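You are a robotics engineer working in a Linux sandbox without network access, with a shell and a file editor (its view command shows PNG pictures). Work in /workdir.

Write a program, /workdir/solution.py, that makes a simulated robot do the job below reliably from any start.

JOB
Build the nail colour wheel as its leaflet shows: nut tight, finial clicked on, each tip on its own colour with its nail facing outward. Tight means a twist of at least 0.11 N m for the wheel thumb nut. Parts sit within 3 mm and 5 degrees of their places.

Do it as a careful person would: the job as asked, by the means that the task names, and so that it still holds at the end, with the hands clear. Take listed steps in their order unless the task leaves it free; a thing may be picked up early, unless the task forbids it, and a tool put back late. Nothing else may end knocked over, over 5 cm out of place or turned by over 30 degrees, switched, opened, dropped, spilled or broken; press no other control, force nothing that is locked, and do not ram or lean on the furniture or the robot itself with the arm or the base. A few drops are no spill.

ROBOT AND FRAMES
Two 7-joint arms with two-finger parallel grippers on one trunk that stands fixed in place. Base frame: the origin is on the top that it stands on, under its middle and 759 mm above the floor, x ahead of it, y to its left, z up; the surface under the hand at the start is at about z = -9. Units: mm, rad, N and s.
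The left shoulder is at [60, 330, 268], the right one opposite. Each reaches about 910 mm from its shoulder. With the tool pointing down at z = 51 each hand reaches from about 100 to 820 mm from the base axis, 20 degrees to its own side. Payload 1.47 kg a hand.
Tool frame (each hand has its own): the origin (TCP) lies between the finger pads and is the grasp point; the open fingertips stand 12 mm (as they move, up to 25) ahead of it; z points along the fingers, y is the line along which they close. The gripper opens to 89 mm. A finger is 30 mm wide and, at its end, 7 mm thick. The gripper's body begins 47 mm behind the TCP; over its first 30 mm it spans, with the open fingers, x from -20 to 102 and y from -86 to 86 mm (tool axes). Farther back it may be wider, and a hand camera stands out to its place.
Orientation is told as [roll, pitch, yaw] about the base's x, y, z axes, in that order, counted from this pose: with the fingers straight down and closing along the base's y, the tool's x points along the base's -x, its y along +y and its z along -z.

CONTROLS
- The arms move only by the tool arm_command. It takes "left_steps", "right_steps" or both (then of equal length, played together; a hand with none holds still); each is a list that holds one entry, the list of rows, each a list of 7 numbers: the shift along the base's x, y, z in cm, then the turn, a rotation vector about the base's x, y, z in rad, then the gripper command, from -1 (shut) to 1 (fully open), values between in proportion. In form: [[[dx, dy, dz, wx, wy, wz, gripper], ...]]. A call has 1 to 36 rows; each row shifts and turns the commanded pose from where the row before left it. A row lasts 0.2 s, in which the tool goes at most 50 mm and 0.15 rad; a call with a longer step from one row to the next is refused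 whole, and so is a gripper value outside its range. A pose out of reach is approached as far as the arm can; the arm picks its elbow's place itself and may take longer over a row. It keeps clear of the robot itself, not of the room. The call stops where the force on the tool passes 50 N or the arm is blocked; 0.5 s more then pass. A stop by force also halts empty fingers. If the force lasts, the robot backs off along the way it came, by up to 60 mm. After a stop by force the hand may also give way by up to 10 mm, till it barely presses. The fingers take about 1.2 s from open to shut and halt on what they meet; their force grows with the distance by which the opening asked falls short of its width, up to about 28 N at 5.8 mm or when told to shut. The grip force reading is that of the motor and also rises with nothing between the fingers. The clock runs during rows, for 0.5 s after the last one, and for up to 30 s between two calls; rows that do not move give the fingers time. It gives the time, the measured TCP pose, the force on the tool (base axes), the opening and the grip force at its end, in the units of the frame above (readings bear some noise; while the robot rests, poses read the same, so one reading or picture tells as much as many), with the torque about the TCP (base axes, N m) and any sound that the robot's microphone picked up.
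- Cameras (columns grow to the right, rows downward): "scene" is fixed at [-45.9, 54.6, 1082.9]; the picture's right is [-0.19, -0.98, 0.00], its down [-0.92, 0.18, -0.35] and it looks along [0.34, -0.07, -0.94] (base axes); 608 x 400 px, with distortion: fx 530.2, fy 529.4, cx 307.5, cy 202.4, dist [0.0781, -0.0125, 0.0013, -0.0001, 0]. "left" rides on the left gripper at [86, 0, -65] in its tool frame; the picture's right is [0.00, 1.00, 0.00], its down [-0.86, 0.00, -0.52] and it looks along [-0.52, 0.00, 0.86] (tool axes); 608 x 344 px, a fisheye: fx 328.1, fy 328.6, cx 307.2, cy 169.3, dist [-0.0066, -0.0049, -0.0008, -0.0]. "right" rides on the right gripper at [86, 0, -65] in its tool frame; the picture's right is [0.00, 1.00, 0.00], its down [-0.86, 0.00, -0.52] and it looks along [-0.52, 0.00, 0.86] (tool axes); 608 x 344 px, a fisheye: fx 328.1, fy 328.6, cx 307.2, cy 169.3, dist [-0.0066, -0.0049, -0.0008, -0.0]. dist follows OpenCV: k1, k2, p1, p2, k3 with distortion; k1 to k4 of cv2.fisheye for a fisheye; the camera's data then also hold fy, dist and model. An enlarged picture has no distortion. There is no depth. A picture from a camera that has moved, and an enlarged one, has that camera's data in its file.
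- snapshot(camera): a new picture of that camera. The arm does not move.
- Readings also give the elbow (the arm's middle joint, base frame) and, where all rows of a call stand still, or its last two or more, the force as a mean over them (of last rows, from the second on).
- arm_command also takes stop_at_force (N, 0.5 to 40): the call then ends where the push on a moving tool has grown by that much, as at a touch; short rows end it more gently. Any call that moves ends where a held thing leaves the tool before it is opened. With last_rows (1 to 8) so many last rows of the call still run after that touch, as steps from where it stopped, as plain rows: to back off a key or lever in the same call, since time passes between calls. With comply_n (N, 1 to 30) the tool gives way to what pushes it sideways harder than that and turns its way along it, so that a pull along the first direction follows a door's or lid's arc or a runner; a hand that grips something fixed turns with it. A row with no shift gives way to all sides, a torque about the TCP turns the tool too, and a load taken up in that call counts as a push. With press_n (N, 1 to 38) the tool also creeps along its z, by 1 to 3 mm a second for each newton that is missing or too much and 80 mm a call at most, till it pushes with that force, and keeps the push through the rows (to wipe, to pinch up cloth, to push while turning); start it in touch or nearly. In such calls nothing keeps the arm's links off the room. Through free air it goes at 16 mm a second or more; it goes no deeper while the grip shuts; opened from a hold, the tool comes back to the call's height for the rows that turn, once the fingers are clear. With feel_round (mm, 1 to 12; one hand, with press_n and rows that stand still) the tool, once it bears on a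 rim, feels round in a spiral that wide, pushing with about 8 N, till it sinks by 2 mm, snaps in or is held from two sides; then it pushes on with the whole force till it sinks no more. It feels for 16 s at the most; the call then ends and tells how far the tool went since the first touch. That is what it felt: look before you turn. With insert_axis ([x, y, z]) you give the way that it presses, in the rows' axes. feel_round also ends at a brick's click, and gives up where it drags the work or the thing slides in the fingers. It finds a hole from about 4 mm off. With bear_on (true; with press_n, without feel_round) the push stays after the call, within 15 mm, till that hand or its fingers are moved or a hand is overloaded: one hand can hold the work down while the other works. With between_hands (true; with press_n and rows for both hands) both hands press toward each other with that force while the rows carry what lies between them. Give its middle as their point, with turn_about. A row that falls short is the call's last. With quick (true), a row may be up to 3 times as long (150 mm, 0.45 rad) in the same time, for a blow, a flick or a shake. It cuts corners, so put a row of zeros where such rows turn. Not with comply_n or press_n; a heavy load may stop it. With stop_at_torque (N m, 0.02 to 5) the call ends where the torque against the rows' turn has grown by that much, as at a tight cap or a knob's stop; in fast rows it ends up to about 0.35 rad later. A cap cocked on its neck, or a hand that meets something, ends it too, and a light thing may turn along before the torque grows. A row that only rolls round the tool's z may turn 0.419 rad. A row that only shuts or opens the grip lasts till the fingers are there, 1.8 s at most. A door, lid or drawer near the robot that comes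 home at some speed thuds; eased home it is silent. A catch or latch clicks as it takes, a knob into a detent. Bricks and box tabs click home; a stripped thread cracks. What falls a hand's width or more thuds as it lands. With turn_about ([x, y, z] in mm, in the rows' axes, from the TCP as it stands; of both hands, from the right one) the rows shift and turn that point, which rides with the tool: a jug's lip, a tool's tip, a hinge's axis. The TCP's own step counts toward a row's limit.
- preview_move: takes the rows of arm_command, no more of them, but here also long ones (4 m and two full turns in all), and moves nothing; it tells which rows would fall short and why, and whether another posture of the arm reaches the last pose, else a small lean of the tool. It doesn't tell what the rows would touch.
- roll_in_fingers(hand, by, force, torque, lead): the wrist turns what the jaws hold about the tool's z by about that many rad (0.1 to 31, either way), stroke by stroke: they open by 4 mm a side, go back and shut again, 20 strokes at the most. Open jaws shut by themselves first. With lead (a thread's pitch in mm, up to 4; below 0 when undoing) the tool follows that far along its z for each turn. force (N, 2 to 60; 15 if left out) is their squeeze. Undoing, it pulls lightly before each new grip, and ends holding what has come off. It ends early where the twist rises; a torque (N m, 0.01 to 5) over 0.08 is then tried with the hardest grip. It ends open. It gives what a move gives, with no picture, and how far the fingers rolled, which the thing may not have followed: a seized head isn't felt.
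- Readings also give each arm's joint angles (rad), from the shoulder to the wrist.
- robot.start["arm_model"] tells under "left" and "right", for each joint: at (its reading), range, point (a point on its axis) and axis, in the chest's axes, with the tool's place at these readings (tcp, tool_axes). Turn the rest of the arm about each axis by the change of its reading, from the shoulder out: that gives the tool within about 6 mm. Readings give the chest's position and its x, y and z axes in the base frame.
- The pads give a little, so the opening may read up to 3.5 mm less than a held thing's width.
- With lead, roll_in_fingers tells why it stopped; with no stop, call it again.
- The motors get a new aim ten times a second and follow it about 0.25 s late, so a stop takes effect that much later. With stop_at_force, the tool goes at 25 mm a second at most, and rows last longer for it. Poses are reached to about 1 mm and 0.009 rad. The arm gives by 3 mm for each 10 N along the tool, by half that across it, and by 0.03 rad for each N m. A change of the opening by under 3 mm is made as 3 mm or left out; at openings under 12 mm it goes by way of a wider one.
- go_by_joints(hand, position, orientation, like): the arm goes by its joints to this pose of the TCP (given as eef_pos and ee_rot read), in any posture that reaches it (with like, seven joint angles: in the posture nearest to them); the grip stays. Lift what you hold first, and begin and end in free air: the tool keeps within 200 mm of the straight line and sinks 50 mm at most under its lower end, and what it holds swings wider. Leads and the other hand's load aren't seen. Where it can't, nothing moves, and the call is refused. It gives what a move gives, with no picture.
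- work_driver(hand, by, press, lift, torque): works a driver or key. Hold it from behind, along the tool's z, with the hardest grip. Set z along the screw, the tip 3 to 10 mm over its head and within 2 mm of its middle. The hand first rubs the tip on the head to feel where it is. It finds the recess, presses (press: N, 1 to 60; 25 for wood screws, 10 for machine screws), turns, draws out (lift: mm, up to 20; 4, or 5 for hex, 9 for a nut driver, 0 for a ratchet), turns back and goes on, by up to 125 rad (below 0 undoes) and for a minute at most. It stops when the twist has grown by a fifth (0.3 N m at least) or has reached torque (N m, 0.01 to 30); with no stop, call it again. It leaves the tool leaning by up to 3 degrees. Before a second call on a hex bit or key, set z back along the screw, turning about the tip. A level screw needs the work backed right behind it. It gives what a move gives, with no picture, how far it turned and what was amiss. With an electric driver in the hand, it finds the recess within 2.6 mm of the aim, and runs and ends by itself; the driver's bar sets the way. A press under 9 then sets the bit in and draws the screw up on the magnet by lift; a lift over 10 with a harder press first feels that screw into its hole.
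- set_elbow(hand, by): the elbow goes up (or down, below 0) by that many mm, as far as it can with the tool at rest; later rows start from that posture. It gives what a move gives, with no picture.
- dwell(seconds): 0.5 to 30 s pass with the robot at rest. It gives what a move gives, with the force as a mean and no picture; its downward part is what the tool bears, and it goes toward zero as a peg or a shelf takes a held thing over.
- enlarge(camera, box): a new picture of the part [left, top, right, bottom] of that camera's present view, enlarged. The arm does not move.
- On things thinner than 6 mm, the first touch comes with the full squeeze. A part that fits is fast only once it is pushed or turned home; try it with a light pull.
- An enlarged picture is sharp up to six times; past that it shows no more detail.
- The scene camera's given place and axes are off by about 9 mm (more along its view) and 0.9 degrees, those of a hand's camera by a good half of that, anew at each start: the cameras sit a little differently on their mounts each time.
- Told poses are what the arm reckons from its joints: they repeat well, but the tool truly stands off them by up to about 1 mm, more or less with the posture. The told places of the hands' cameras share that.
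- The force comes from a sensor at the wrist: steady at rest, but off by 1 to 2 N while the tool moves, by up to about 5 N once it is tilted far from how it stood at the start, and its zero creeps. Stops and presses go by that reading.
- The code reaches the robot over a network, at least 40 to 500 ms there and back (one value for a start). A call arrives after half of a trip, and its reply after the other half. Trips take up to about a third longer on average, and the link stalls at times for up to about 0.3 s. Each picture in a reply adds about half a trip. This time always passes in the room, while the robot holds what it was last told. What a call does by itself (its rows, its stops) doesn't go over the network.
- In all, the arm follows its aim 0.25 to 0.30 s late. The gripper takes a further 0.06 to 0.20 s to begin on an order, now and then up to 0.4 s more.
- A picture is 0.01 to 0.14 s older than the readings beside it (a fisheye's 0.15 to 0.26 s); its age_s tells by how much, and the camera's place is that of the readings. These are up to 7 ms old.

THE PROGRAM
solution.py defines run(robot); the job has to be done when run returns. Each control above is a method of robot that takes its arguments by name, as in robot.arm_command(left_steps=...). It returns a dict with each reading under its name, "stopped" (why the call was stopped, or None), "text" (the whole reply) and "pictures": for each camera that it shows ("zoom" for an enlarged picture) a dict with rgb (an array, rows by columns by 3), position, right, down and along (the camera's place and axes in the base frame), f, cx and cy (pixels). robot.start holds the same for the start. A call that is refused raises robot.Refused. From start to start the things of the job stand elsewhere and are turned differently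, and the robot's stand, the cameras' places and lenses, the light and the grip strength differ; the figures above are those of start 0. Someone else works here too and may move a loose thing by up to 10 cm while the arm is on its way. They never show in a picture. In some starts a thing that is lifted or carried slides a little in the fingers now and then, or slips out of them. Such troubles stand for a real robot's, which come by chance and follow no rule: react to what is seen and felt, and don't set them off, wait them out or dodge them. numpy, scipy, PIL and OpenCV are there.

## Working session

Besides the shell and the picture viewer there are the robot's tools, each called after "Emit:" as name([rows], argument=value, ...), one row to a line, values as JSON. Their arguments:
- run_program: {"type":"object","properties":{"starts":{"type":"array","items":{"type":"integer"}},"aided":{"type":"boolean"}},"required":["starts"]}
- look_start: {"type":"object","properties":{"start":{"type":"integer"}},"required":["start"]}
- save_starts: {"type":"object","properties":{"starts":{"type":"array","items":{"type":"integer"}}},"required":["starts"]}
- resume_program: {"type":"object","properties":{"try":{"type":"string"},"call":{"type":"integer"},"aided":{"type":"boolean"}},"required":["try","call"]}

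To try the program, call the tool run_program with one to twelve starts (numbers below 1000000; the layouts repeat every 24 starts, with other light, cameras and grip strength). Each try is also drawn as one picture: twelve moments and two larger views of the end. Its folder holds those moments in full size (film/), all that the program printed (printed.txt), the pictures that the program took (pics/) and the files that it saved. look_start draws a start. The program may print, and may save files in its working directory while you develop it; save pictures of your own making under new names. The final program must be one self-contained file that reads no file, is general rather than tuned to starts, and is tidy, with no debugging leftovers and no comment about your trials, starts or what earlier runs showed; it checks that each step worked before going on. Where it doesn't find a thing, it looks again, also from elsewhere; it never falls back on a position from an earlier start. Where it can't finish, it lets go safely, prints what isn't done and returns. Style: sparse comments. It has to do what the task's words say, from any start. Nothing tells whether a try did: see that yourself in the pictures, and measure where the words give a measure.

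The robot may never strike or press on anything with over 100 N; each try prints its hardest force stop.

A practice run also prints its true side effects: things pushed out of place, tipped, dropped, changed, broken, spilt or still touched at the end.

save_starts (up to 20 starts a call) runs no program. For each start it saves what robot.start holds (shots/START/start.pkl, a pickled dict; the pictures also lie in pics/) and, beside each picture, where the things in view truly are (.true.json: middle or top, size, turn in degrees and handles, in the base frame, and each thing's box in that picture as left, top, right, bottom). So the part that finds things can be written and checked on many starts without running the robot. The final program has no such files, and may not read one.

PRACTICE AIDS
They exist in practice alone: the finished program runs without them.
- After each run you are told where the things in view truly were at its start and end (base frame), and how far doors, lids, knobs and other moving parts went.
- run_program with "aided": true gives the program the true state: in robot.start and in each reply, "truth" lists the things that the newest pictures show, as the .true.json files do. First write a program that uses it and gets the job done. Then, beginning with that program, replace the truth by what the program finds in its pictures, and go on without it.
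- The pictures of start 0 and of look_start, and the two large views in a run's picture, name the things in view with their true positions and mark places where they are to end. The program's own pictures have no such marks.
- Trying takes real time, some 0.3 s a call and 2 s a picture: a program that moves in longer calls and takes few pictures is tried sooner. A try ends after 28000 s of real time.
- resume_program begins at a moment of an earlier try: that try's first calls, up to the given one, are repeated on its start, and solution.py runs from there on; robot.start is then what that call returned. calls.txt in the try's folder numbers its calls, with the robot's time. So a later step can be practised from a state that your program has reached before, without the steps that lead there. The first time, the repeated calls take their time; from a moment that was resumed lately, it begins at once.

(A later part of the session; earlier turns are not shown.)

```bash
cd /workdir && cat dev/src/80_hands.py dev/src/90_job.py
```

```text
# ---------------------------------------------------------------- handling the parts

class Handler(Planner):
    def __init__(self, robot):
        super().__init__(robot)
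        self.measured = set()

    def anchor(self):
        return self.parts['wheel' if self.parts.get('wheel') in self.stack else 'foot']

    def shift_stack(self, change):
        for part in self.stack:
            part.pose = change @ part.pose
        self.site = self.stack[0].pose[:3, 3]

    def fit_stack(self, views, spread=FREE, camera=None):
        """Brings what is built up to date from these pictures; False if they do not show it there."""
        anchor = self.anchor()
        shape, above = anchor.shape, self.stack[self.stack.index(anchor) + 1:]
        spins = (0, -0.21, 0.21) if anchor.kind == 'wheel' else (0,)
        pose = best(refine(shape, anchor.pose @ turn(Z * spin), views, 4, spread) for spin in spins).pose
        if anchor.kind == 'wheel':
            pose = min((pose @ turn(Z * spin) for spin in around(10)), key=lambda p: wheel_misfit(p, views))
        views = [view.without(place(pose @ inverse(anchor.pose), part.cloud) for part in above) for view in views]
        score, pose = refine(shape, pose, views, 1.5, spread)
        if score < 0.3:
            return False
        if camera:
            pose = refine(shape, pose, views, 1.0, spread, camera).pose
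        self.shift_stack(pose @ inverse(anchor.pose))
        return True

    def measure_stack(self, arm, count=3, camera=None):
        anchor = self.anchor()
        if self.fit_stack(self.look(arm, anchor.middle, 92, count), camera=camera):
            return
        if self.stack == [anchor]:
            self.stack.clear()
            raise Trouble('the foot has moved')
        views = self.look(arm, anchor.middle, 180, 3)
        if views:
            score, pose = large_fit(anchor.kind, views, anchor.middle, (130, 130, 0))
            if score > 0.25:
                self.shift_stack(pose @ inverse(anchor.pose))
        if not self.fit_stack(self.look(arm, anchor.middle, 92, count), camera=camera):
            raise Trouble(f'the {anchor.kind} is not to be seen')

    def get_bearings(self, arm):
        """Each arm trues its camera on the foot or the wheel before it works on them."""
        if (arm, self.anchor()) not in self.measured:
            self.measure_stack(arm, 7, arm.camera)
            self.measured.add((arm, self.anchor()))

    def pick(self, arm, part, grasp):
        width, tool = span(part, grasp), part.pose @ grasp
        self.tried.append(tool)
        above = self.space([part]).hover(arm, tool, width + SPARE, None)
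        if above is None:
            raise NoWay(f'there is no room over the {part.kind}')
        arm.grip(width + SPARE)
        self.travel(arm, above)
        views = self.unhidden([arm.zoom(part.middle, part.shape.radius + 8)], part.middle)
        score, pose = refine(part.shape, part.pose, views, 1.5, (2, 2, 0.05, 1e-4, 1e-4, 0.01))
        if score < 0.25 or norm(pose[:3, 3] - part.pose[:3, 3]) > 2.5:
            raise Trouble(f'the {part.kind} has moved')
        arm.move(frame(approach(tool) * 5) @ tool, stop_at_force=5)
        if arm.move(tool, step=2, stop_at_force=4):
            arm.move(frame(approach(tool)) @ arm.aim)
        if norm(arm.pose[:3, 3] - tool[:3, 3]) > 4:
            raise Trouble(f'the fingers met something on their way to the {part.kind}')
        arm.grip(0)
        if abs(arm.gap - width + 0.5) > 2.5:
            arm.grip(max(arm.gap, width) + SPARE)
            raise Trouble(f'the fingers missed the {part.kind}')
        hold = inverse(arm.pose) @ part.pose
        pivot = place(hold, part.shape.middle)
        squared = turn(np.cross(hold[:3, 2], unit(hold[:3, 2] * (Y if is_endwise(grasp) else X + Z))))
        arm.held, arm.hold = part, frame(pivot * (1, 0, 1)) @ squared @ frame(-pivot) @ hold

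    def withdraw(self, arm):
        """Backs out to where the hand and its load are free to travel."""
        above = self.space().hover(arm, arm.aim, arm.gap, arm.load, CARRYING_RISE)
        if arm.move(frame(approach(arm.aim) * 70) @ arm.aim if above is None else above, step=12):
            raise Trouble(arm.reply['stopped'])

    def check_hold(self, arm):
        """Measures how the held part sits in the fingers."""
        part = arm.held
        if abs(arm.gap - span(part, arm.grasp) + 0.5) > 3:
            raise Trouble(f'the {part.kind} has slipped')
        middle = place(arm.hold, part.shape.middle)
        view = arm.zoom(place(arm.pose, middle), part.shape.radius + 10, between_fingers=True)
        view.told = inverse(arm.pose) @ view.told
        spread = (2, 0.5, 2, 0.003, 0.1, 0.02)
        fit = refine(part.shape, arm.hold, [view], 1.5, spread)
        if fit.score < 0.5:
            turns = [turn(Y * tilt) @ frame(axes=arm.hold[:3, :3]) for tilt in np.linspace(-0.6, 0.6, 13)]
            rough = search(part.shape, [view], turns, block(middle, (12, 0, 15), 1.0), 0.8, keep=4, cues=80)
            fit = best([fit, *(refine(part.shape, pose, [view], 1.0, spread) for _, pose in rough)])
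        if fit.score < 0.3:
            raise Trouble(f'the {part.kind} does not sit right in the fingers')
        slide, sight = place(fit.pose, part.shape.middle) - middle, unit(middle - HAND_CAMERA[:3, 3])
        if norm(slide - 0.6 * (slide @ sight) * sight) > 1.4 or norm(rotation_between(arm.hold, fit.pose)) > 0.075:
            arm.hold = fit.pose

    def set_down(self, arm, goal):
        part, tool = arm.held, goal @ arm.grasp
        if not arm.move(frame(5 * Z) @ tool, stop_at_force=5):
            arm.move(frame(-4 * Z) @ tool, step=1.5, stop_at_force=3.5)
        if abs(lean_of(tool)) > 0.2:
            arm.move(frame(0.8 * Z) @ arm.aim)
        self.release(arm)

    def release(self, arm):
        part, arm.held = arm.held, None
        part.pose = arm.pose @ arm.hold
        arm.grip(span(part, arm.grasp) + SPARE)
        self.withdraw(arm)

    def carry(self, arm, goal, rise):
        space, gap = self.space(), span(arm.held, arm.grasp) + SPARE
        tool = goal @ arm.grasp
        above = space.hover(arm, tool, gap, arm.load, rise)
        if above is None or not space.allows(arm, tool, gap, None, 0.5):
            raise NoWay(f'there is no room to put the {arm.held.kind}')
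        self.travel(arm, above)

    def park(self, arm, goal):
        self.carry(arm, goal, CARRYING_RISE)
        self.set_down(arm, goal)

    def aim_at_seat(self, arm, spin):
        """Brings the held part over its seat, by pictures of both; returns the seat."""
        part = arm.held
        for _ in range(4):
            seat = self.seat(part) @ spin
            planned = seat @ arm.grasp
            self.carry(arm, seat, AIMING_RISE[part.kind])
            self.check_hold(arm)
            held = [place(arm.pose, arm.load)]
            if part.kind != 'wheel':
                view = arm.zoom(self.anchor().middle, 90).without(held)
                if not self.fit_stack([view], (5, 5, 1e-3, 1e-5, 1e-5, 0.3)):
                    self.measure_stack(arm)
                    continue
            seat = self.seat(part) @ spin
            if part.kind in ('collar', 'nut', 'finial'):
                foot = self.parts['foot'].pose
                view = arm.zoom(place(foot, 90 * Z), 20).without(held)
                score, post = refine(SHAPES['post'], foot, [view], 0.8, (1, 1, 1e-3, 1e-5, 1e-5, 1e-5))
                if score > GOOD_FIT:
                    seat = post @ inverse(foot) @ seat
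            if norm((seat @ arm.grasp - planned)[:3, 3]) < 4:
                return seat
        raise Trouble(f'the {part.kind} could not be lined up')

    def mount(self, arm, goal):
        """Lowers the held part on to the post or its peg, feeling for the way in if it catches."""
        part = arm.held
        spin = inverse(self.seat(part)) @ goal
        if part.kind == 'wheel':
            self.confirm_foot(arm)
        seat = self.aim_at_seat(arm, spin)
        tool = seat @ arm.grasp
        proud = SEATS[part.kind][2] if part.kind in SEATS else 0
        entry = PEG_HEIGHT if part.kind == 'tip' else self.parts['foot'].pose[2, 3] + POST_HEIGHT - seat[2, 3]
        if arm.move(frame((entry + 3) * Z) @ tool, stop_at_force=5):
            raise Trouble(f'the {part.kind} met something on its way')
        tried = [tool[:2, 3].copy()]
        for attempt in range(10):
            if attempt % 2:
                height = arm.pose[2, 3]
                arm.play([arm.aim], press_n=9, feel_round=3, insert_axis=[0, 0, -1])
                tried = [arm.pose[:2, 3]] + (tried if arm.pose[2, 3] > height - 3 else [])
            else:
                tool[:2, 3] = np.mean(tried, axis=0)
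                arm.move(frame((*tool[:2, 3], arm.pose[2, 3] + 1), tool[:3, :3]))
                arm.move(frame((proud - 3) * Z) @ tool, step=2, stop_at_force=6)
            if arm.pose[2, 3] - tool[2, 3] < proud + 2.5:
                return self.release(arm)
        raise Trouble(f'the {part.kind} did not go on')

    def confirm_foot(self, arm):
        """The held wheel hides the foot from above, so it is checked from the side."""
        foot = self.parts['foot']
        score, pose = refine(foot.shape, foot.pose, self.look(arm, foot.middle, 80, 1), 2, (5, 5, 1e-3, 1e-5, 1e-5, 1e-5))
        if score < 0.25 or norm(pose[:3, 3] - foot.pose[:3, 3]) > 2.5:
            self.measure_stack(arm)

    def shift_part(self, part, onto_stack):
        """Makes one move with a part: on to its seat if that is wanted and possible, else to a better place."""
        plans = [self.mounting_moves] * onto_stack + [self.standing_moves, self.lying_moves]
        arms = sorted(self.arms, key=lambda a: a is not self.builder)
        for patient, plan, arm in itertools.product((False, True), plans, arms):
            if not plan(arm, part, patient):
                continue
            mounting = plan == self.mounting_moves
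            if mounting:
                self.get_bearings(arm)
            self.locate(arm, part)
            for move in plan(arm, part, patient)[:16]:
                if self.is_workable(arm, part, move, AIMING_RISE[part.kind] if mounting else CARRYING_RISE, patient):
                    self.pick(arm, part, move.grasp)
                    self.withdraw(arm)
                    (self.mount if mounting else self.park)(arm, move.goal)
                    return self.locate(arm, part)
        self.stubborn.add(part.name)
        for other in sorted(self.loose(), key=lambda p: norm(p.middle - part.middle)):
            if other.kind in SMALL and other.name not in self.stubborn and norm(other.middle - part.middle) < 100:
                return self.shift_part(other, onto_stack=False)
        raise NoWay(f'the {part.kind} cannot be reached')

    def recover(self):
        """Gets the working hand free, empty and into an easy posture."""
        arm = self.active
        if arm is None:
            return
        arm.play([])
        part = arm.held
        if part and arm.gap < 0.4 * span(part, arm.grasp):
            arm.held = None
            self.lose(part, arm.pose[:3, 3])
        if not self.space().aloft(arm, arm.aim, arm.gap, arm.load):
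            self.withdraw(arm)
        if arm.held:
            self.put_aside(arm)

    def put_aside(self, arm):
        part, grasp, space, spots = arm.held, arm.grasp, self.space(), self.free_spots(arm, arm.held)
        goals = [(cost + 5 * tilt_of(goal) + space.cost(arm, goal @ grasp, arm.gap + SPARE), goal)
                 for lying in (False, True) for goal, cost in self.parked(part, spots, lying, grasp)]
        for goal in [goal for _, goal in sorted(goals, key=lambda pair: pair[0])[:20]] + [part.pose]:
            with contextlib.suppress(NoWay):
                return self.park(arm, goal)
        raise Trouble(f'there is nowhere to put the {part.kind}')

    def unwind(self, arm):
        """Brings all joints back toward the middle of their ranges."""
        pose = arm.pose_at([0, 430, 400, 0, 0, 0])
        self.use(arm)
        self.travel(arm, pose)
        arm.control('go_by_joints', position=pose[:3, 3].tolist(), orientation=[0, 0, np.pi],
                    like=[0, -0.3, 0, 2, 0, 1.3, 0])
# ---------------------------------------------------------------- the job

NUT_TORQUE = 0.16
# How far a tip may be turned from facing outward when it is put on, and at the last check.
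NEAT_TURN, FAIR_TURN = 0.045, 0.062


class Job(Handler):
    def __init__(self, robot):
        super().__init__(robot)
        self.failures = (Trouble, robot.Refused)
        self.allowed_turn = NEAT_TURN

    def persist(self, step, *arguments, tries=12):
        """Repeats a step until it reports that it is done."""
        for _ in range(tries):
            try:
                if self.lost_at is not None:
                    self.seek()
                if step(*arguments):
                    return True
            except self.failures as trouble:
                print(f'Trying again: {trouble}')
                self.regroup(isinstance(trouble, NoWay))
        return False

    def regroup(self, unwind):
        for _ in range(3):
            with contextlib.suppress(*self.failures):
                self.recover()
                if unwind and self.active:
                    self.unwind(self.active)
                return

    def find(self, name):
        if name not in self.parts:
            self.seek()
        if name not in self.parts:
            raise Trouble(f'the {name} is not to be seen')
        return self.parts[name]

    def make_room(self):
        """Moves one part away from the building site; True once none is left there."""
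        for part in self.crowd(self.site):
            if not self.stack or part.name not in ('wheel', *self.stubborn):
                self.shift_part(part, onto_stack=False)
                return False
        return True

    def stand_foot(self):
        """Sees that the foot stands level where an arm can work all round it."""
        foot = self.find('foot')
        self.locate(self.handiest(foot.middle), foot)
        self.choose_site()
        if norm(self.site - foot.pose[:3, 3]) < 1:
            self.stack = [foot]
            return True
        if not any(self.make_room() for _ in LEAFLET_ORDER):
            raise Trouble('the way for the foot is not free')
        goals = [(frame(self.site) @ turn(Z * bearing(foot.pose[:3, 0])), 0)]
        for arm in sorted(self.arms, key=lambda a: a is not self.builder):
            for move in self.moves(arm, foot, side_grasps(foot, (0, -15, 15, -30, 30)), 12, lambda grasp: goals)[:12]:
                self.use(arm)
                if self.is_workable(arm, foot, move):
                    self.pick(arm, foot, move.grasp)
                    self.haul_foot(arm, move.goal)
                    return False
        raise NoWay('the foot cannot be reached')

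    def haul_foot(self, arm, goal):
        """The foot is heavy, so it is carried just clear of the board."""
        foot, end = arm.held, frame(6 * Z) @ goal @ arm.grasp
        start = frame((*arm.aim[:2, 3], end[2, 3] + 60 * tilt_of(foot.pose)), end[:3, :3])
        if arm.move(start, step=4) or arm.move(end, step=10):
            self.release(arm)
        else:
            self.set_down(arm, goal)

    def is_seated(self, part):
        offset = inverse(self.seat(part)) @ part.pose
        if part.kind != 'tip':
            return norm(offset[:2, 3]) < 3 and -3 < offset[2, 3] < SEATS[part.kind][2] + 3 and tilt_of(offset) < 0.15
        on_wheel = inverse(self.parts['wheel'].pose) @ part.pose
        facing = wrap(bearing(on_wheel[:3, 0]) - bearing(on_wheel[:3, 3]))
        return (abs(norm(on_wheel[:2, 3]) - PEG_RING) < 2 and abs(offset[1, 3]) < 15 and abs(offset[2, 3]) < 2
                and np.hypot(tilt_of(offset), facing) < self.allowed_turn)

    def add(self, name):
        """Takes a part one step nearer to its seat; True once it is there for good."""
        if not self.stack and not self.stand_foot():
            return False
        part = self.find(name)
        if part in self.stack:
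            return True
        if not self.is_seated(part):
            if name == 'wheel' and not self.make_room():
                return False
            self.shift_part(part, onto_stack=True)
            if not self.is_seated(part):
                return False
        if name == 'nut':
            self.tighten(self.builder)
        if name == 'finial':
            self.click(self.builder)
        if name != 'wheel':
            part.pose = self.seat(part)
        self.stack.append(part)
        return True

    def come_down_on_post(self, arm, part, height, opening):
        """Brings the fingertips to this height over the seat of a part on the post."""
        self.use(arm)
        spot = place(self.seat(part), (height + fingertip(opening)) * Z)
        tool = arm.pose_at([*arm.polar(frame(spot))[:3], 0, 0, 0])
        arm.grip(opening)
        self.travel(arm, frame(45 * Z) @ tool)
        if arm.move(tool, stop_at_force=5):
            raise Trouble(f'the fingers met something on their way to the {part.kind}')

    def height_over_seat(self, arm, part):
        self.locate(arm, part)
        return part.pose[2, 3] - self.seat(part)[2, 3]

    def tighten(self, arm):
        nut = self.parts['nut']
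        self.come_down_on_post(arm, nut, nut.pose[2, 3] - self.seat(nut)[2, 3] + 4, 38)
        tight = any('rose to the torque' in arm.control('roll_in_fingers', by=31, lead=1.0, torque=NUT_TORQUE)
                    for _ in range(6))
        self.withdraw(arm)
        if self.height_over_seat(arm, nut) > 1.5 or not tight:
            raise Trouble('the nut is not tight')

    def click(self, arm):
        finial = self.parts['finial']
        self.come_down_on_post(arm, finial, finial.pose[2, 3] - self.seat(finial)[2, 3] + 35, 0)
        heard = False
        for force in (20, 30, 38):
            if not heard:
                arm.play([arm.aim] * 8, press_n=force)
                heard = 'snap' in arm.reply['text'] or 'click' in arm.reply['text']
        self.withdraw(arm)
        if self.height_over_seat(arm, finial) > (2.5 if heard else 1.0):
            raise Trouble('the finial has not clicked on')

    def check_tip(self, name):
        if name in self.parts:
            self.locate(self.builder, self.parts[name])
        return True

    def recheck(self, name):
        """Looks at a tip once more, and mends what the later work has disturbed."""
        self.stack = [part for part in self.stack if part.name != name]
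        self.persist(self.check_tip, name)
        self.persist(self.add, name)

    def build(self):
        self.survey()
        self.seek()
        if all(self.persist(self.add, name) or name in SHADES for name in LEAFLET_ORDER):
            self.allowed_turn = FAIR_TURN
            self.measure_stack(self.builder)
            for name in SHADES:
                self.recheck(name)

    def stand_clear(self):
        self.regroup(unwind=False)
        with contextlib.suppress(*self.failures):
            self.use(None)


def run(robot):
    job = Job(robot)
    try:
        job.build()
    except job.failures as trouble:
        print(f'Stopped: {trouble}')
    job.stand_clear()
    undone = [name for name in LEAFLET_ORDER if job.parts.get(name) not in job.stack]
    print(f'Not in place: {", ".join(undone)}' if undone else 'The colour wheel is built.')
```

```bash
cd /workdir && cat dev/trace.py dev/survey2.py dev/show.sh; ls runs | tr '\n' ' '; df -h /workdir | tail -1; free -m
```

```text
import pickle, time, traceback, os, json
np.set_printoptions(precision=1, suppress=True, linewidth=250)
S = dict(job=None, depth=0, n=0, truth=[], fits=[], t0=time.time(), views=[])
def log(*a):
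    j = S['job']; t = max(x.reply['time'] for x in j.arms) if j else 0
    with open('out.txt', 'a') as f: print(f"{S['n']:4d} {t:6.0f}", ' ' * S['depth'] + ' '.join(str(round(float(x), 2)) if isinstance(x, (float, np.floating)) else str(x) for x in a), file=f)
def brief(x):
    if isinstance(x, Part): return f'{x.name}{x.middle}t{np.degrees(tilt_of(x.pose)):.0f}'
    if isinstance(x, Arm): return x.name[0]
    if isinstance(x, (str, bool, int)): return str(x)
    if isinstance(x, np.ndarray) and x.shape == (3,): return str(x.round())
    return ''
def pack(v): return (cv2.imencode('.jpg', v.rgb[:, :, ::-1], [1, 97, cv2.IMWRITE_JPEG_SAMPLING_FACTOR, cv2.IMWRITE_JPEG_SAMPLING_FACTOR_444])[1], cv2.imencode('.png', v.open)[1], v.told, v.f, v.centre, v.camera.error.copy(), v.camera.gain)
def state(j):
    return dict(parts={k: p.pose for k, p in j.parts.items()}, stack=[p.name for p in j.stack], table=j.table, board=j.board, leaflet=j.leaflet and j.leaflet.pose, clutter=j.clutter, site=j.site,
                builder=j.builder and j.arms.index(j.builder), active=j.active and j.arms.index(j.active), measured=[(j.arms.index(a), p.name) for a, p in j.measured],
                arms=[(a.camera.error, a.camera.gain, a.aim, a.opening, a.held and a.held.name, a.hold, {k: v for k, v in a.reply.items() if k != 'pictures'}) for a in j.arms])
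def restore(j, s, replies=False):
    j.parts = {k: Part(k, p) for k, p in s['parts'].items()}; j.stack = [j.parts[k] for k in s['stack']]
    j.table, j.board, j.leaflet, j.clutter, j.site = s['table'], s['board'], Part('leaflet', s['leaflet']), s['clutter'], s['site']
    j.builder, j.active = (None if s[k] is None else j.arms[s[k]] for k in ('builder', 'active'))
    j.measured = {(j.arms[a], j.parts[p]) for a, p in s['measured']}
    for a, (e, g, aim, o, h, hold, r) in zip(j.arms, s['arms']):
        a.camera.error, a.camera.gain, a.aim, a.opening, a.held, a.hold = e, g, aim, o, h and j.parts[h], hold
        if replies: a.reply = r
def hook(cls, name, after=None, before=True, keep=False):
    f = getattr(cls, name)
    def g(self, *a, **k):
        head = name + ' ' + ' '.join(filter(None, map(brief, a)))
        if before: log(head)
        if keep: pickle.dump(state(self), open(f"state_{S['n']}.pkl", 'wb'))
        S['depth'] += 1; n = len(S['fits']); r = 'raised'; old = state(self)
        try:
            r = f(self, *a, **k); return r
        except Exception as e:
            if not getattr(e, 'seen', 0): e.seen = 1; log('!!', type(e).__name__, e, 'in', [x.name for x in traceback.extract_tb(e.__traceback__)][1:], self.active and (self.active.here().round(2).tolist(), self.active.reading('joint angles')))
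            raise
        finally:
            S['depth'] -= 1
            if after:
                try: log(head if not before else ' >', *after(self, r, S['fits'][n:], old, *a))
                except Exception as e: log('log error', name, repr(e))
    setattr(cls, name, g)
_refine = refine
def refine(shape, pose, views, *a, **k):
    r = _refine(shape, pose, views, *a, **k); S['fits'].append((r.score, r.pose, next(n for n in SHAPES if SHAPES[n] is shape), views, pose))
    if len(S['fits']) > 80: S['fits'][-80] = S['fits'][-80][:3]
    return r
def save(tag, f):
    with open('fits.pkl', 'ab') as o: pickle.dump((S['n'], tag, f[2], f[0], f[1], f[4], [pack(v) for v in f[3]], S['truth']), o)
def terr(pose, kind):
    m = place(pose, SHAPES[kind].middle); T = [t for t in S['truth'] if 'centre' in t and norm(m - t['centre']) < 12]
    if not T: return ''
    return f"err{m - T[0]['centre']}" + (f" yaw{np.degrees(wrap(bearing(pose[:3, 0]) + np.pi / 2 - np.radians(T[0]['yaw']))):.1f}" if kind == 'tip' and T[0]['tilt'] < 20 else '') + f" T{T[0]['tilt']}"
def a_examine(j, r, F, old, *a):
    if F: f = max(F[-30:], key=lambda f: f[0]); f = [g for g in F if g[2] == f[2]][-1]; save('examine', f)
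    return ('->', brief(r), f[0] if F else '', terr(r.pose, r.kind) if isinstance(r, Part) else '')
def a_hold(j, r, F, old, arm):
    if not F: return ('gap', arm.gap)
    f = max(F, key=lambda f: f[0]); save('hold', f[:4] + (F[0][4],)); h = old['arms'][j.arms.index(arm)][5]; c = GRIPS[arm.held.kind].height * Z
    return (F[0][0], f[0], 'd', place(f[1], c) - place(h, c), np.degrees(rotation_between(h, f[1])), 'gap', arm.gap, terr(arm.pose @ f[1], arm.held.kind))
def a_stack(j, r, F, old, views, *a):
    save('stack', F[-1]); p = old['parts'][j.anchor().name]
    return (len(views), r, F[-1][0], (F[-1][1] - p)[:3, 3], np.degrees(rotation_between(p, F[-1][1])), 'tilt', np.degrees(tilt_of(F[-1][1])), *((j.active.camera.error - old['arms'][old['active']][0]) * (1, 1, 1, 1e3, 1e3, 1e3),) * (len(views) > 3))
def a_aim(j, r, F, old, arm, *a):
    if F and F[-1][2] == 'post': save('post', F[-1])
    S['goal'] = None if isinstance(r, str) else (r @ inverse(arm.hold))[:3, 3]
    return ('post', F[-1][0], (F[-1][1] - F[-1][4])[:3, 3]) if F and F[-1][2] == 'post' else ()
def a_seated(j, r, F, old, p):
    o = inverse(j.seat(p)) @ p.pose
    return (r, o[:3, 3], np.degrees(rotation_between(np.eye(4), o)) if p.kind == 'tip' else np.degrees(tilt_of(o))) if norm(o[:3, 3]) < 40 else (r,)
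def a_pick(j, r, F, old, arm, p, g):
    if F: save('pick', F[-1])
    return (F[-1][0] if F else '', (F[-1][1] - F[-1][4])[:3, 3] if F else '', 'polar', arm.here().round(2).tolist(), 'bite', bite(p, g), 'gap', arm.gap, 'q', arm.reading('joint angles'))
for n in ('survey', 'seek', 'hunt', 'tighten', 'click', 'recover', 'put_aside', 'unwind', 'haul_foot', 'measure_stack'): hook(Job, n)
hook(Job, 'add', keep=True); hook(Job, 'stand_foot', keep=True); hook(Job, 'shift_part', keep=True)
hook(Job, 'examine', a_examine, False); hook(Job, 'check_hold', a_hold, False); hook(Job, 'fit_stack', a_stack, False); hook(Job, 'aim_at_seat', a_aim, False)
hook(Job, 'is_seated', a_seated, False); hook(Job, 'pick', a_pick, False)
hook(Job, 'choose_site', lambda j, *a: (brief(j.builder), j.site, 'table', j.table, 'clutter', len(j.clutter)), False)
hook(Job, 'is_workable', lambda j, r, F, o, arm, p, m: (r, m.cost), False)
hook(Job, 'mount', lambda j, *a: (S.update(goal=None) or '', 'q', j.active.reading('joint angles')), False)
_set_down = Job.set_down
def set_down(j, arm, goal):
    S['goal'] = (goal @ inverse(arm.hold))[:3, 3]; log('set_down', goal[:3, 3], arm.here().round(2).tolist())
    try: _set_down(j, arm, goal)
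    finally: S['goal'] = None
Job.set_down = set_down
_init = Job.__init__
def init(j, robot): _init(j, robot); S['job'] = j
Job.__init__ = init
class Spy:
    def __init__(self, r): self.r = r; self.start = r.start; self.Refused = r.Refused
    def __getattr__(self, name):
        def call(**k):
            S['n'] += 1
            r = getattr(self.r, name)(**k)
            if r.get('truth') and name == 'enlarge': S['truth'] = r['truth']
            h = k.get('hand') or ('left' if 'left_steps' in k else 'right')
            if name not in ('enlarge', 'preview_move', 'snapshot'):
                extra = [l for l in r['text'].split('\n') if l and not l.startswith(('left_', 'right_', 'chest', 'time', 'truth'))]
                if r.get('stopped') or name != 'arm_command' or 'press_n' in k or 'heard' in r['text'] or (S.get('goal') is not None and 'stop_at_force' in k):
                    log('*', name[:4], *[f'{a[:5]}={b}' for a, b in k.items() if a in ('stop_at_force', 'press_n', 'feel_round')], np.array(r[h + '_eef_pos']) - (0 if S.get('goal') is None else S['goal']), 'F', np.array(r[h + '_wrist_force']), ' | '.join(extra)[:260])
            return r
        return call
_run = run
def run(robot):
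    try: _run(Spy(robot))
    except Exception: log(traceback.format_exc()); raise
    finally: log('real', time.time() - S['t0']); pickle.dump(state(S['job']), open('state_end.pkl', 'wb'))
"""survey2.py RUN...: replays the survey of a run offline; lists true parts that no candidate hits"""
exec(open('/workdir/dev/off.py').read())
import resource
def replay(run):
    sc=scene([Camera(),Camera()]);fs=sorted(glob.glob(f'/workdir/runs/{run}/pics/*zoom.png'),key=lambda f:int(os.path.basename(f).split('_')[0]))
    N=int(os.environ.get('N',22));V=[View(pic(f),sc.arms[i//N].camera) for i,f in enumerate(fs[:2*N])]
    for v in V:
        for b in finger_boxes(89): v.cover(place(v.told@inverse(HAND_CAMERA),box_corners(b)))
    sc.sweep=lambda:V;sc.hunt=lambda views,*a:setattr(sc,'args',(views,*a));sc.survey();return sc
if __name__=='__main__':
  for run in sys.argv[1:]:
    t0=time.time();sc=replay(run);t1=time.time();m1=resource.getrusage(0).ru_maxrss//1024;C=np.array(sc.candidates(*sc.args))
    s=int(run.split('start')[1]);f=f'/workdir/dev/worlds/{s}.pkl';W=pickle.load(open(f if os.path.exists(f) else f'/workdir/dev/worlds/{s%24+24}.pkl','rb'))
    M=sc.leaflet.pose@inverse(W['leaflet']);T=np.array([place(M,Part(k,p).middle) for k,p in W['parts'].items() if k not in('foot','wheel')])
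    D=norm((T[:,None]-C)[...,:2])
    print(run,f'{t1-t0:.0f}+{time.time()-t1:.0f}s',m1,resource.getrusage(0).ru_maxrss//1024,'MB ranks',sorted(D.argmin(1)[D.min(1)<12].tolist())[-4:],'of',len(C),'missed',T[D.min(1)>=12].round().tolist(),'false',C[D.min(0)>=12][:4].round().tolist(),flush=True)
#!/bin/bash
# show.sh RUNDIR FROM TO [grep pattern]: compact log
awk -v a=$2 -v b=$3 '$1>=a && $1<=b' /workdir/runs/$1/out.txt | grep -v "\* set_ \|is_workable.*True\|is_seated.*False$" | grep -E "${4:-.}" | sed -E 's/\[ */[/g; s/ *\]/]/g; s/  */ /g; s/(right|left) joints allow[^]]*\] ?\|? ?//; s/stopped in row [0-9]+ \((right|left) hand\): //; s/the force on the tool changed.*/TOUCH/; s/the (right|left) tool went since the first touch:/went/; s/\.([] ])/\1/g; s/arm_ //' | cut -c1-${W:-230}
003_start9 004_start9 005_start9 006_start15 007_start15 008_start15 009_start15 010_start15 011_start15 012_start15 013_start15 014_start32 015_start24 015_start25 015_start26 015_start27 015_start28 015_start29 015_start30 015_start31 015_start32 015_start33 015_start34 015_start35 016_start36 016_start37 016_start38 016_start39 016_start40 016_start41 016_start42 016_start43 016_start44 016_start45 016_start46 016_start47 017_start33 017_start41 018_start33 018_start39 019_start33 019_start39 019_start45 020_start39 022_start101 022_start48 022_start49 022_start54 022_start55 022_start56 022_start58 022_start62 022_start64 022_start65 022_start71 /dev/vda        252G  3.7G   78G   5% /
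               total        used        free      shared  buff/cache   available
Mem:            3984         330        3356          13         525        3654
Swap:              0           0           0
```

```bash
cd /workdir && cat dev/off.py dev/mock.py dev/par.sh; ls runs/022_start56 runs/022_start101 | head -30; ls runs/022_start101/pics | wc -l; ls runs/022_start56/pics | wc -l
```

```text
"""offline helpers: exec the sources, load views of a run"""
import glob,json,os,pickle,sys,time
for _f in sorted(glob.glob('/workdir/dev/src/*.py')): exec(compile(open(_f).read(),_f,'exec'))
if 'SHOULDER' not in globals(): SHOULDER=np.array([60,330,268.])
cv2.setNumThreads(1)
np.set_printoptions(precision=2,suppress=True,linewidth=170)
def pic(f):
    d=json.load(open(f.replace('.png','.json'))); d['rgb']=cv2.imread(f)[:,:,::-1].copy(); return d
def rundir(s,pat='01[56]'): return glob.glob(f'/workdir/runs/{pat}_start{s}')[-1]
def truth(r):
    t=json.load(open(r+'/truth.json')); return max(t,key=lambda L:sum('wheel' in x['name'] or 'shade' in x['name'] for x in L))
def old_survey(s):
    r=rundir(s);C=[Camera(),Camera()]
    V=[View(pic(f),C[i//14]) for i,f in enumerate(sorted(glob.glob(r+'/pics/*zoom.png')))]
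    c=f'/tmp/cal{s}.pkl'
    if os.path.exists(c):
        P,E=pickle.load(open(c,'rb'))
        for k,e in zip(C,E): k.error,k.gain=e
    else:
        P=calibrate_on_scene(V,C);pickle.dump((P,[(k.error,k.gain) for k in C]),open(c,'wb'))
    return V,C,P,truth(r)
def tile(ims,n,f='/tmp/m.png'):
    h=max(i.shape[0] for i in ims);w=max(i.shape[1] for i in ims)
    W=np.zeros((h*((len(ims)+n-1)//n),w*n,3),np.uint8)
    for k,i in enumerate(ims): W[k//n*h:k//n*h+i.shape[0],k%n*w:k%n*w+i.shape[1]]=np.clip(i if i.ndim==3 else i[...,None],0,255)
    cv2.imwrite(f,W[:,:,::-1])
def load_log(s,pat='01[789]'):
    r=rundir(s,pat);C=[Camera(),Camera()];L=[]
    for k,t,W in pickle.load(open(r+'/log.pkl','rb')):
        V=[]
        for rgb,op,told,f,c,h in W:
            v=View.__new__(View);v.rgb=cv2.imdecode(rgb,1);v.open=cv2.imdecode(op,0);v.told=told;v.f=f;v.centre=c;v.camera=C[h];v.slopes=None;V.append(v)
        L.append((k,t,V))
    c=f'/tmp/cal2_{s}.pkl'
    if os.path.exists(c):
        P,E=pickle.load(open(c,'rb'))
        for k,e in zip(C,E): k.error,k.gain=e
    else:
        P=calibrate_on_scene(L[0][2],C);pickle.dump((P,[(k.error,k.gain) for k in C]),open(c,'wb'))
    return L,C,P,truth(r)
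def draw(v,shape,pose,size=400,r=None,c=None):
    m=place(pose,shape.middle) if c is None else c;c=v.project(m);h=(r or shape.radius*1.15)/v.pixel_size(m);k=size/2/h
    im=cv2.warpAffine(v.rgb,np.array([[k,0,size/2-c[0]*k],[0,k,size/2-c[1]*k]]),(size,size))
    for p in (v.project(shape.outline(pose,v.eye)[0])-c)*k+size/2: cv2.circle(im,tuple(np.round(p*16).astype(int).tolist()),12,(255,0,0) if 0 else (0,255,255),-1,16,4)
    return im
def true_poses(k,t):
    """candidate poses from a truth entry"""
    S=SHAPES[k];y=np.radians(t['yaw']);tl=np.radians(t['tilt']);c=frame(t['centre']);m=frame(-S.middle)
    if t['tilt']<4: return [c@turn(Z*(y+{'tip':-np.pi/2,'wheel':-np.pi/10}.get(k,0)))@m]
    return [c@turn(Z*h)@turn(Y*tl)@turn(Z*s)@m for h in around(12) for s in around(4 if k=='tip' else 1)]
def scene(C):
    class R: start=pickle.load(open('/workdir/shots/0/start.pkl','rb'))
    sc=Scene(R)
    for a,c in zip(sc.arms,C):a.camera=c
    return sc
"""planner test without physics or pictures: mock.py START[:OTHER] (OTHER = robot stand of another start)"""
exec(open('/workdir/dev/off.py').read())
ALL=bool(os.environ.get('ALL'))
START=pickle.load(open('/workdir/shots/0/start.pkl','rb'))
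def canon(W): return W['board'] if place(inverse(W['board']),W['leaflet'][:3,3])[1]>0 else W['board']@turn(Z*np.pi)
def world(a):
    a=a.split(':');W=pickle.load(open(f'/workdir/dev/worlds/{a[0]}.pkl','rb'))
    if len(a)>1:
        M=canon(world(a[1]))@inverse(canon(W));M[2,3]=0
        W=dict(parts={k:M@p for k,p in W['parts'].items()},table=W['table'],board=M@W['board'],leaflet=M@W['leaflet'],clutter=place(M,W['clutter']))
    return W
class R:
    Refused=KeyError;start=START
    def __init__(s): s.r={k:v for k,v in START.items() if k!='pictures'};s.r.update(stopped=None,text='rose to the torque snap');s.t=0
    def put(s,h,p):
        s.r[h+'_eef_pos']=p[:3,3];s.r[h+'_ee_rot']=Rotation.from_matrix((p@POINT_DOWN)[:3,:3]).as_euler('ZYX')[::-1]
        a=J.arms[h=='right'];s.r[h+'_joint angles']=[0]*6+[a.side*a.polar(p)[3]]
    def arm_command(s,**k):
        h='left' if 'left_steps' in k else 'right';p=tool_pose(s.r[h+'_eef_pos'],*s.r[h+'_ee_rot'][::-1])
        for r in k[h+'_steps'][0]:
            assert norm(np.array(r[:3]))<=5 and norm(np.array(r[3:6]))<=.15 and abs(r[6])<=1,r
            p=frame(p[:3,3]+10*np.array(r[:3]),(turn(r[3:6])@p)[:3,:3]);s.t+=.2
        s.put(h,p);g=(r[6]+1)/2*89
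        if g<1 and s.r[h+'_finger_gap']>1: g=0 if not s.w else s.w
        s.r[h+'_finger_gap']=g;s.t+=.8;return dict(s.r)
    def preview_move(s,**k): return s.r
    def enlarge(s,**k): return dict(pictures=dict(zoom=START['pictures']['left']))
    def roll_in_fingers(s,**k): J.parts['nut'].pose=J.seat(J.parts['nut']);return dict(s.r)
    def go_by_joints(s,**k): return dict(s.r)
    set_elbow=go_by_joints
refine=lambda shape,pose,*a,**k:Fit(.6,pose);wheel_misfit=lambda *a:0
class M(Job):
    def survey(j):
        j.parts={k:Part(k,p) for k,p in W['parts'].items()};j.table,j.board,j.clutter=W['table'],W['board'],W['clutter'];j.leaflet=Part('leaflet',W['leaflet'])
        for a in j.arms: rb.put(a.name,a.pose_at(j.rest_pose(a)));a.reply=dict(rb.r);a.aim=a.pose
    def seek(j,*a): pass
    def examine(j,arm,point,kind=None,count=3):
        p=min(j.parts.values(),key=lambda p:norm(p.middle-point));n=len(j.look(arm,point,40,3))
        if n<3: O.append(f'views{n}')
        return p
    def pick(j,arm,part,g):
        rb.w=span(part,g);t=part.pose@g;c=j.space([part]).clearance(t,rb.w+SPARE)
        j.note=f"{part.kind[:3]}{np.degrees(tilt_of(part.pose)):.0f}{'' if arm is j.builder else '*'}(r{arm.polar(frame(part.middle))[1]:.0f} l{np.degrees(lean_of(t)):.0f} b{bite(part,g):.1f} c{c:.0f}{'E'*int(is_endwise(g))})";j.odd=ALL or c<4 or bite(part,g)<3.5 or is_endwise(g);j.n+=1
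        Job.pick(j,arm,part,g)
    def set_down(j,arm,goal):
        p=arm.held;l=lean_of(goal@inverse(arm.hold));Job.set_down(j,arm,goal);rb.w=0
        p.pose=levelled(p.shape,goal) if tilt_of(goal)<.4 else goal;d=(p.cloud[:,2]-j.ground(p.cloud)).min();p.pose=frame(-d*Z)@p.pose
        if j.odd or tilt_of(goal)>.5 or p.kind=='wheel': O.append(j.note+f">{np.degrees(tilt_of(goal)):.0f}/l{np.degrees(l):.0f}"+(f'/drop{d:.0f}' if d>1 else ''))
    def mount(j,arm,goal):
        p=arm.held;j.mc.append(j.space().clearance(goal@inverse(arm.hold),rb.w+SPARE));Job.mount(j,arm,goal);rb.w=0;p.pose=goal
        if j.odd: O.append(j.note)
if __name__=='__main__':
  for a in sys.argv[1:]:
    W=world(a);rb=R();rb.w=0;J=M(rb);J.mc=[];J.n=0;O=[];t0=time.time();_p=print;print=lambda *x:O.append('['+x[0][14:]+']') if '['+x[0][14:]+']' not in O else 0
    try: J.build();J.stand_clear()
    except Trouble as e: O.append(str(e))
    except Exception as e:
        import traceback;O.append(repr(e)+str([(x.name,x.lineno) for x in traceback.extract_tb(e.__traceback__)][-4:]))
    print=_p;print(a,f'{len(J.stack)}/{len(J.parts)} n{J.n}',f'{time.time()-t0:.0f}s/{rb.t:.0f}',f'mc{min(J.mc,default=0):.0f}',*O,flush=True)
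#!/bin/bash
# par.sh script starts... : runs on two cores
export OMP_NUM_THREADS=1; s=$1; shift; a=("$@"); n=$(( (${#a[@]}+1)/2 ))
python3 $s ${a[@]:0:n} > /tmp/o1 2>&1 & python3 $s ${a[@]:n} > /tmp/o2 2>&1; wait; cat /tmp/o1 /tmp/o2 | sed 's/np.float[0-9]*//g'
runs/022_start101:
fits.pkl
out.txt
pics
printed.txt
solution.py

runs/022_start56:
fits.pkl
out.txt
pics
printed.txt
solution.py
116
118
```

```bash
cd /workdir && for r in 55 64 65; do echo == $r; cat runs/022_start$r/printed.txt | head -20; grep -c "" runs/022_start$r/out.txt; grep -E '!!|feel' runs/022_start$r/out.txt | cut -c1-170 | sed -E 's/  +/ /g'; tail -1 runs/022_start$r/out.txt; done
```

```text
== 55
Trying again: the finial has moved
Trying again: the finial is no longer in its place
The colour wheel is built.
412
 625 1212 !! Trouble the finial has moved in ['pick'] ([1.2, 328.03, 100.15, -0.12, 0.0, 0.0], array([ 0.9, -0.3, 0.3, 2.7, 0.1, 0.7, 0. ]))
 651 1250 !! Trouble the finial is no longer in its place in ['shift_part', 'locate'] ([1.15, 235.19, 127.69, 1.61, -0.0, 0.0], array([ 1.3, -0.8, -0.1, 3. , -0.1, 
1101 1994 * arm_ press=9 feel_=3 [-1. -2.4 -4.9] F [0.1 1.5 1.2] right joints allow a turn about the tool's z of: [4.887, -1.92] | the right tool went since the fir
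1299   2302 real 3536.1
== 64
The colour wheel is built.
329
 316 613 * arm_ press=9 feel_=3 [1.1 0.4 0.9] F [1.1 0. 0.8] right joints allow a turn about the tool's z of: [3.142, -2.967] | the right tool went since the first
 357 710 * arm_ press=9 feel_=3 [-0.6 -0.3 0.5] F [ 1.1 -0.4 1.2] right joints allow a turn about the tool's z of: [2.094, -4.014] | the right tool went since the
1057   2211 real 3314.6
== 65
The colour wheel is built.
425
1314   2294 real 3516.03
```

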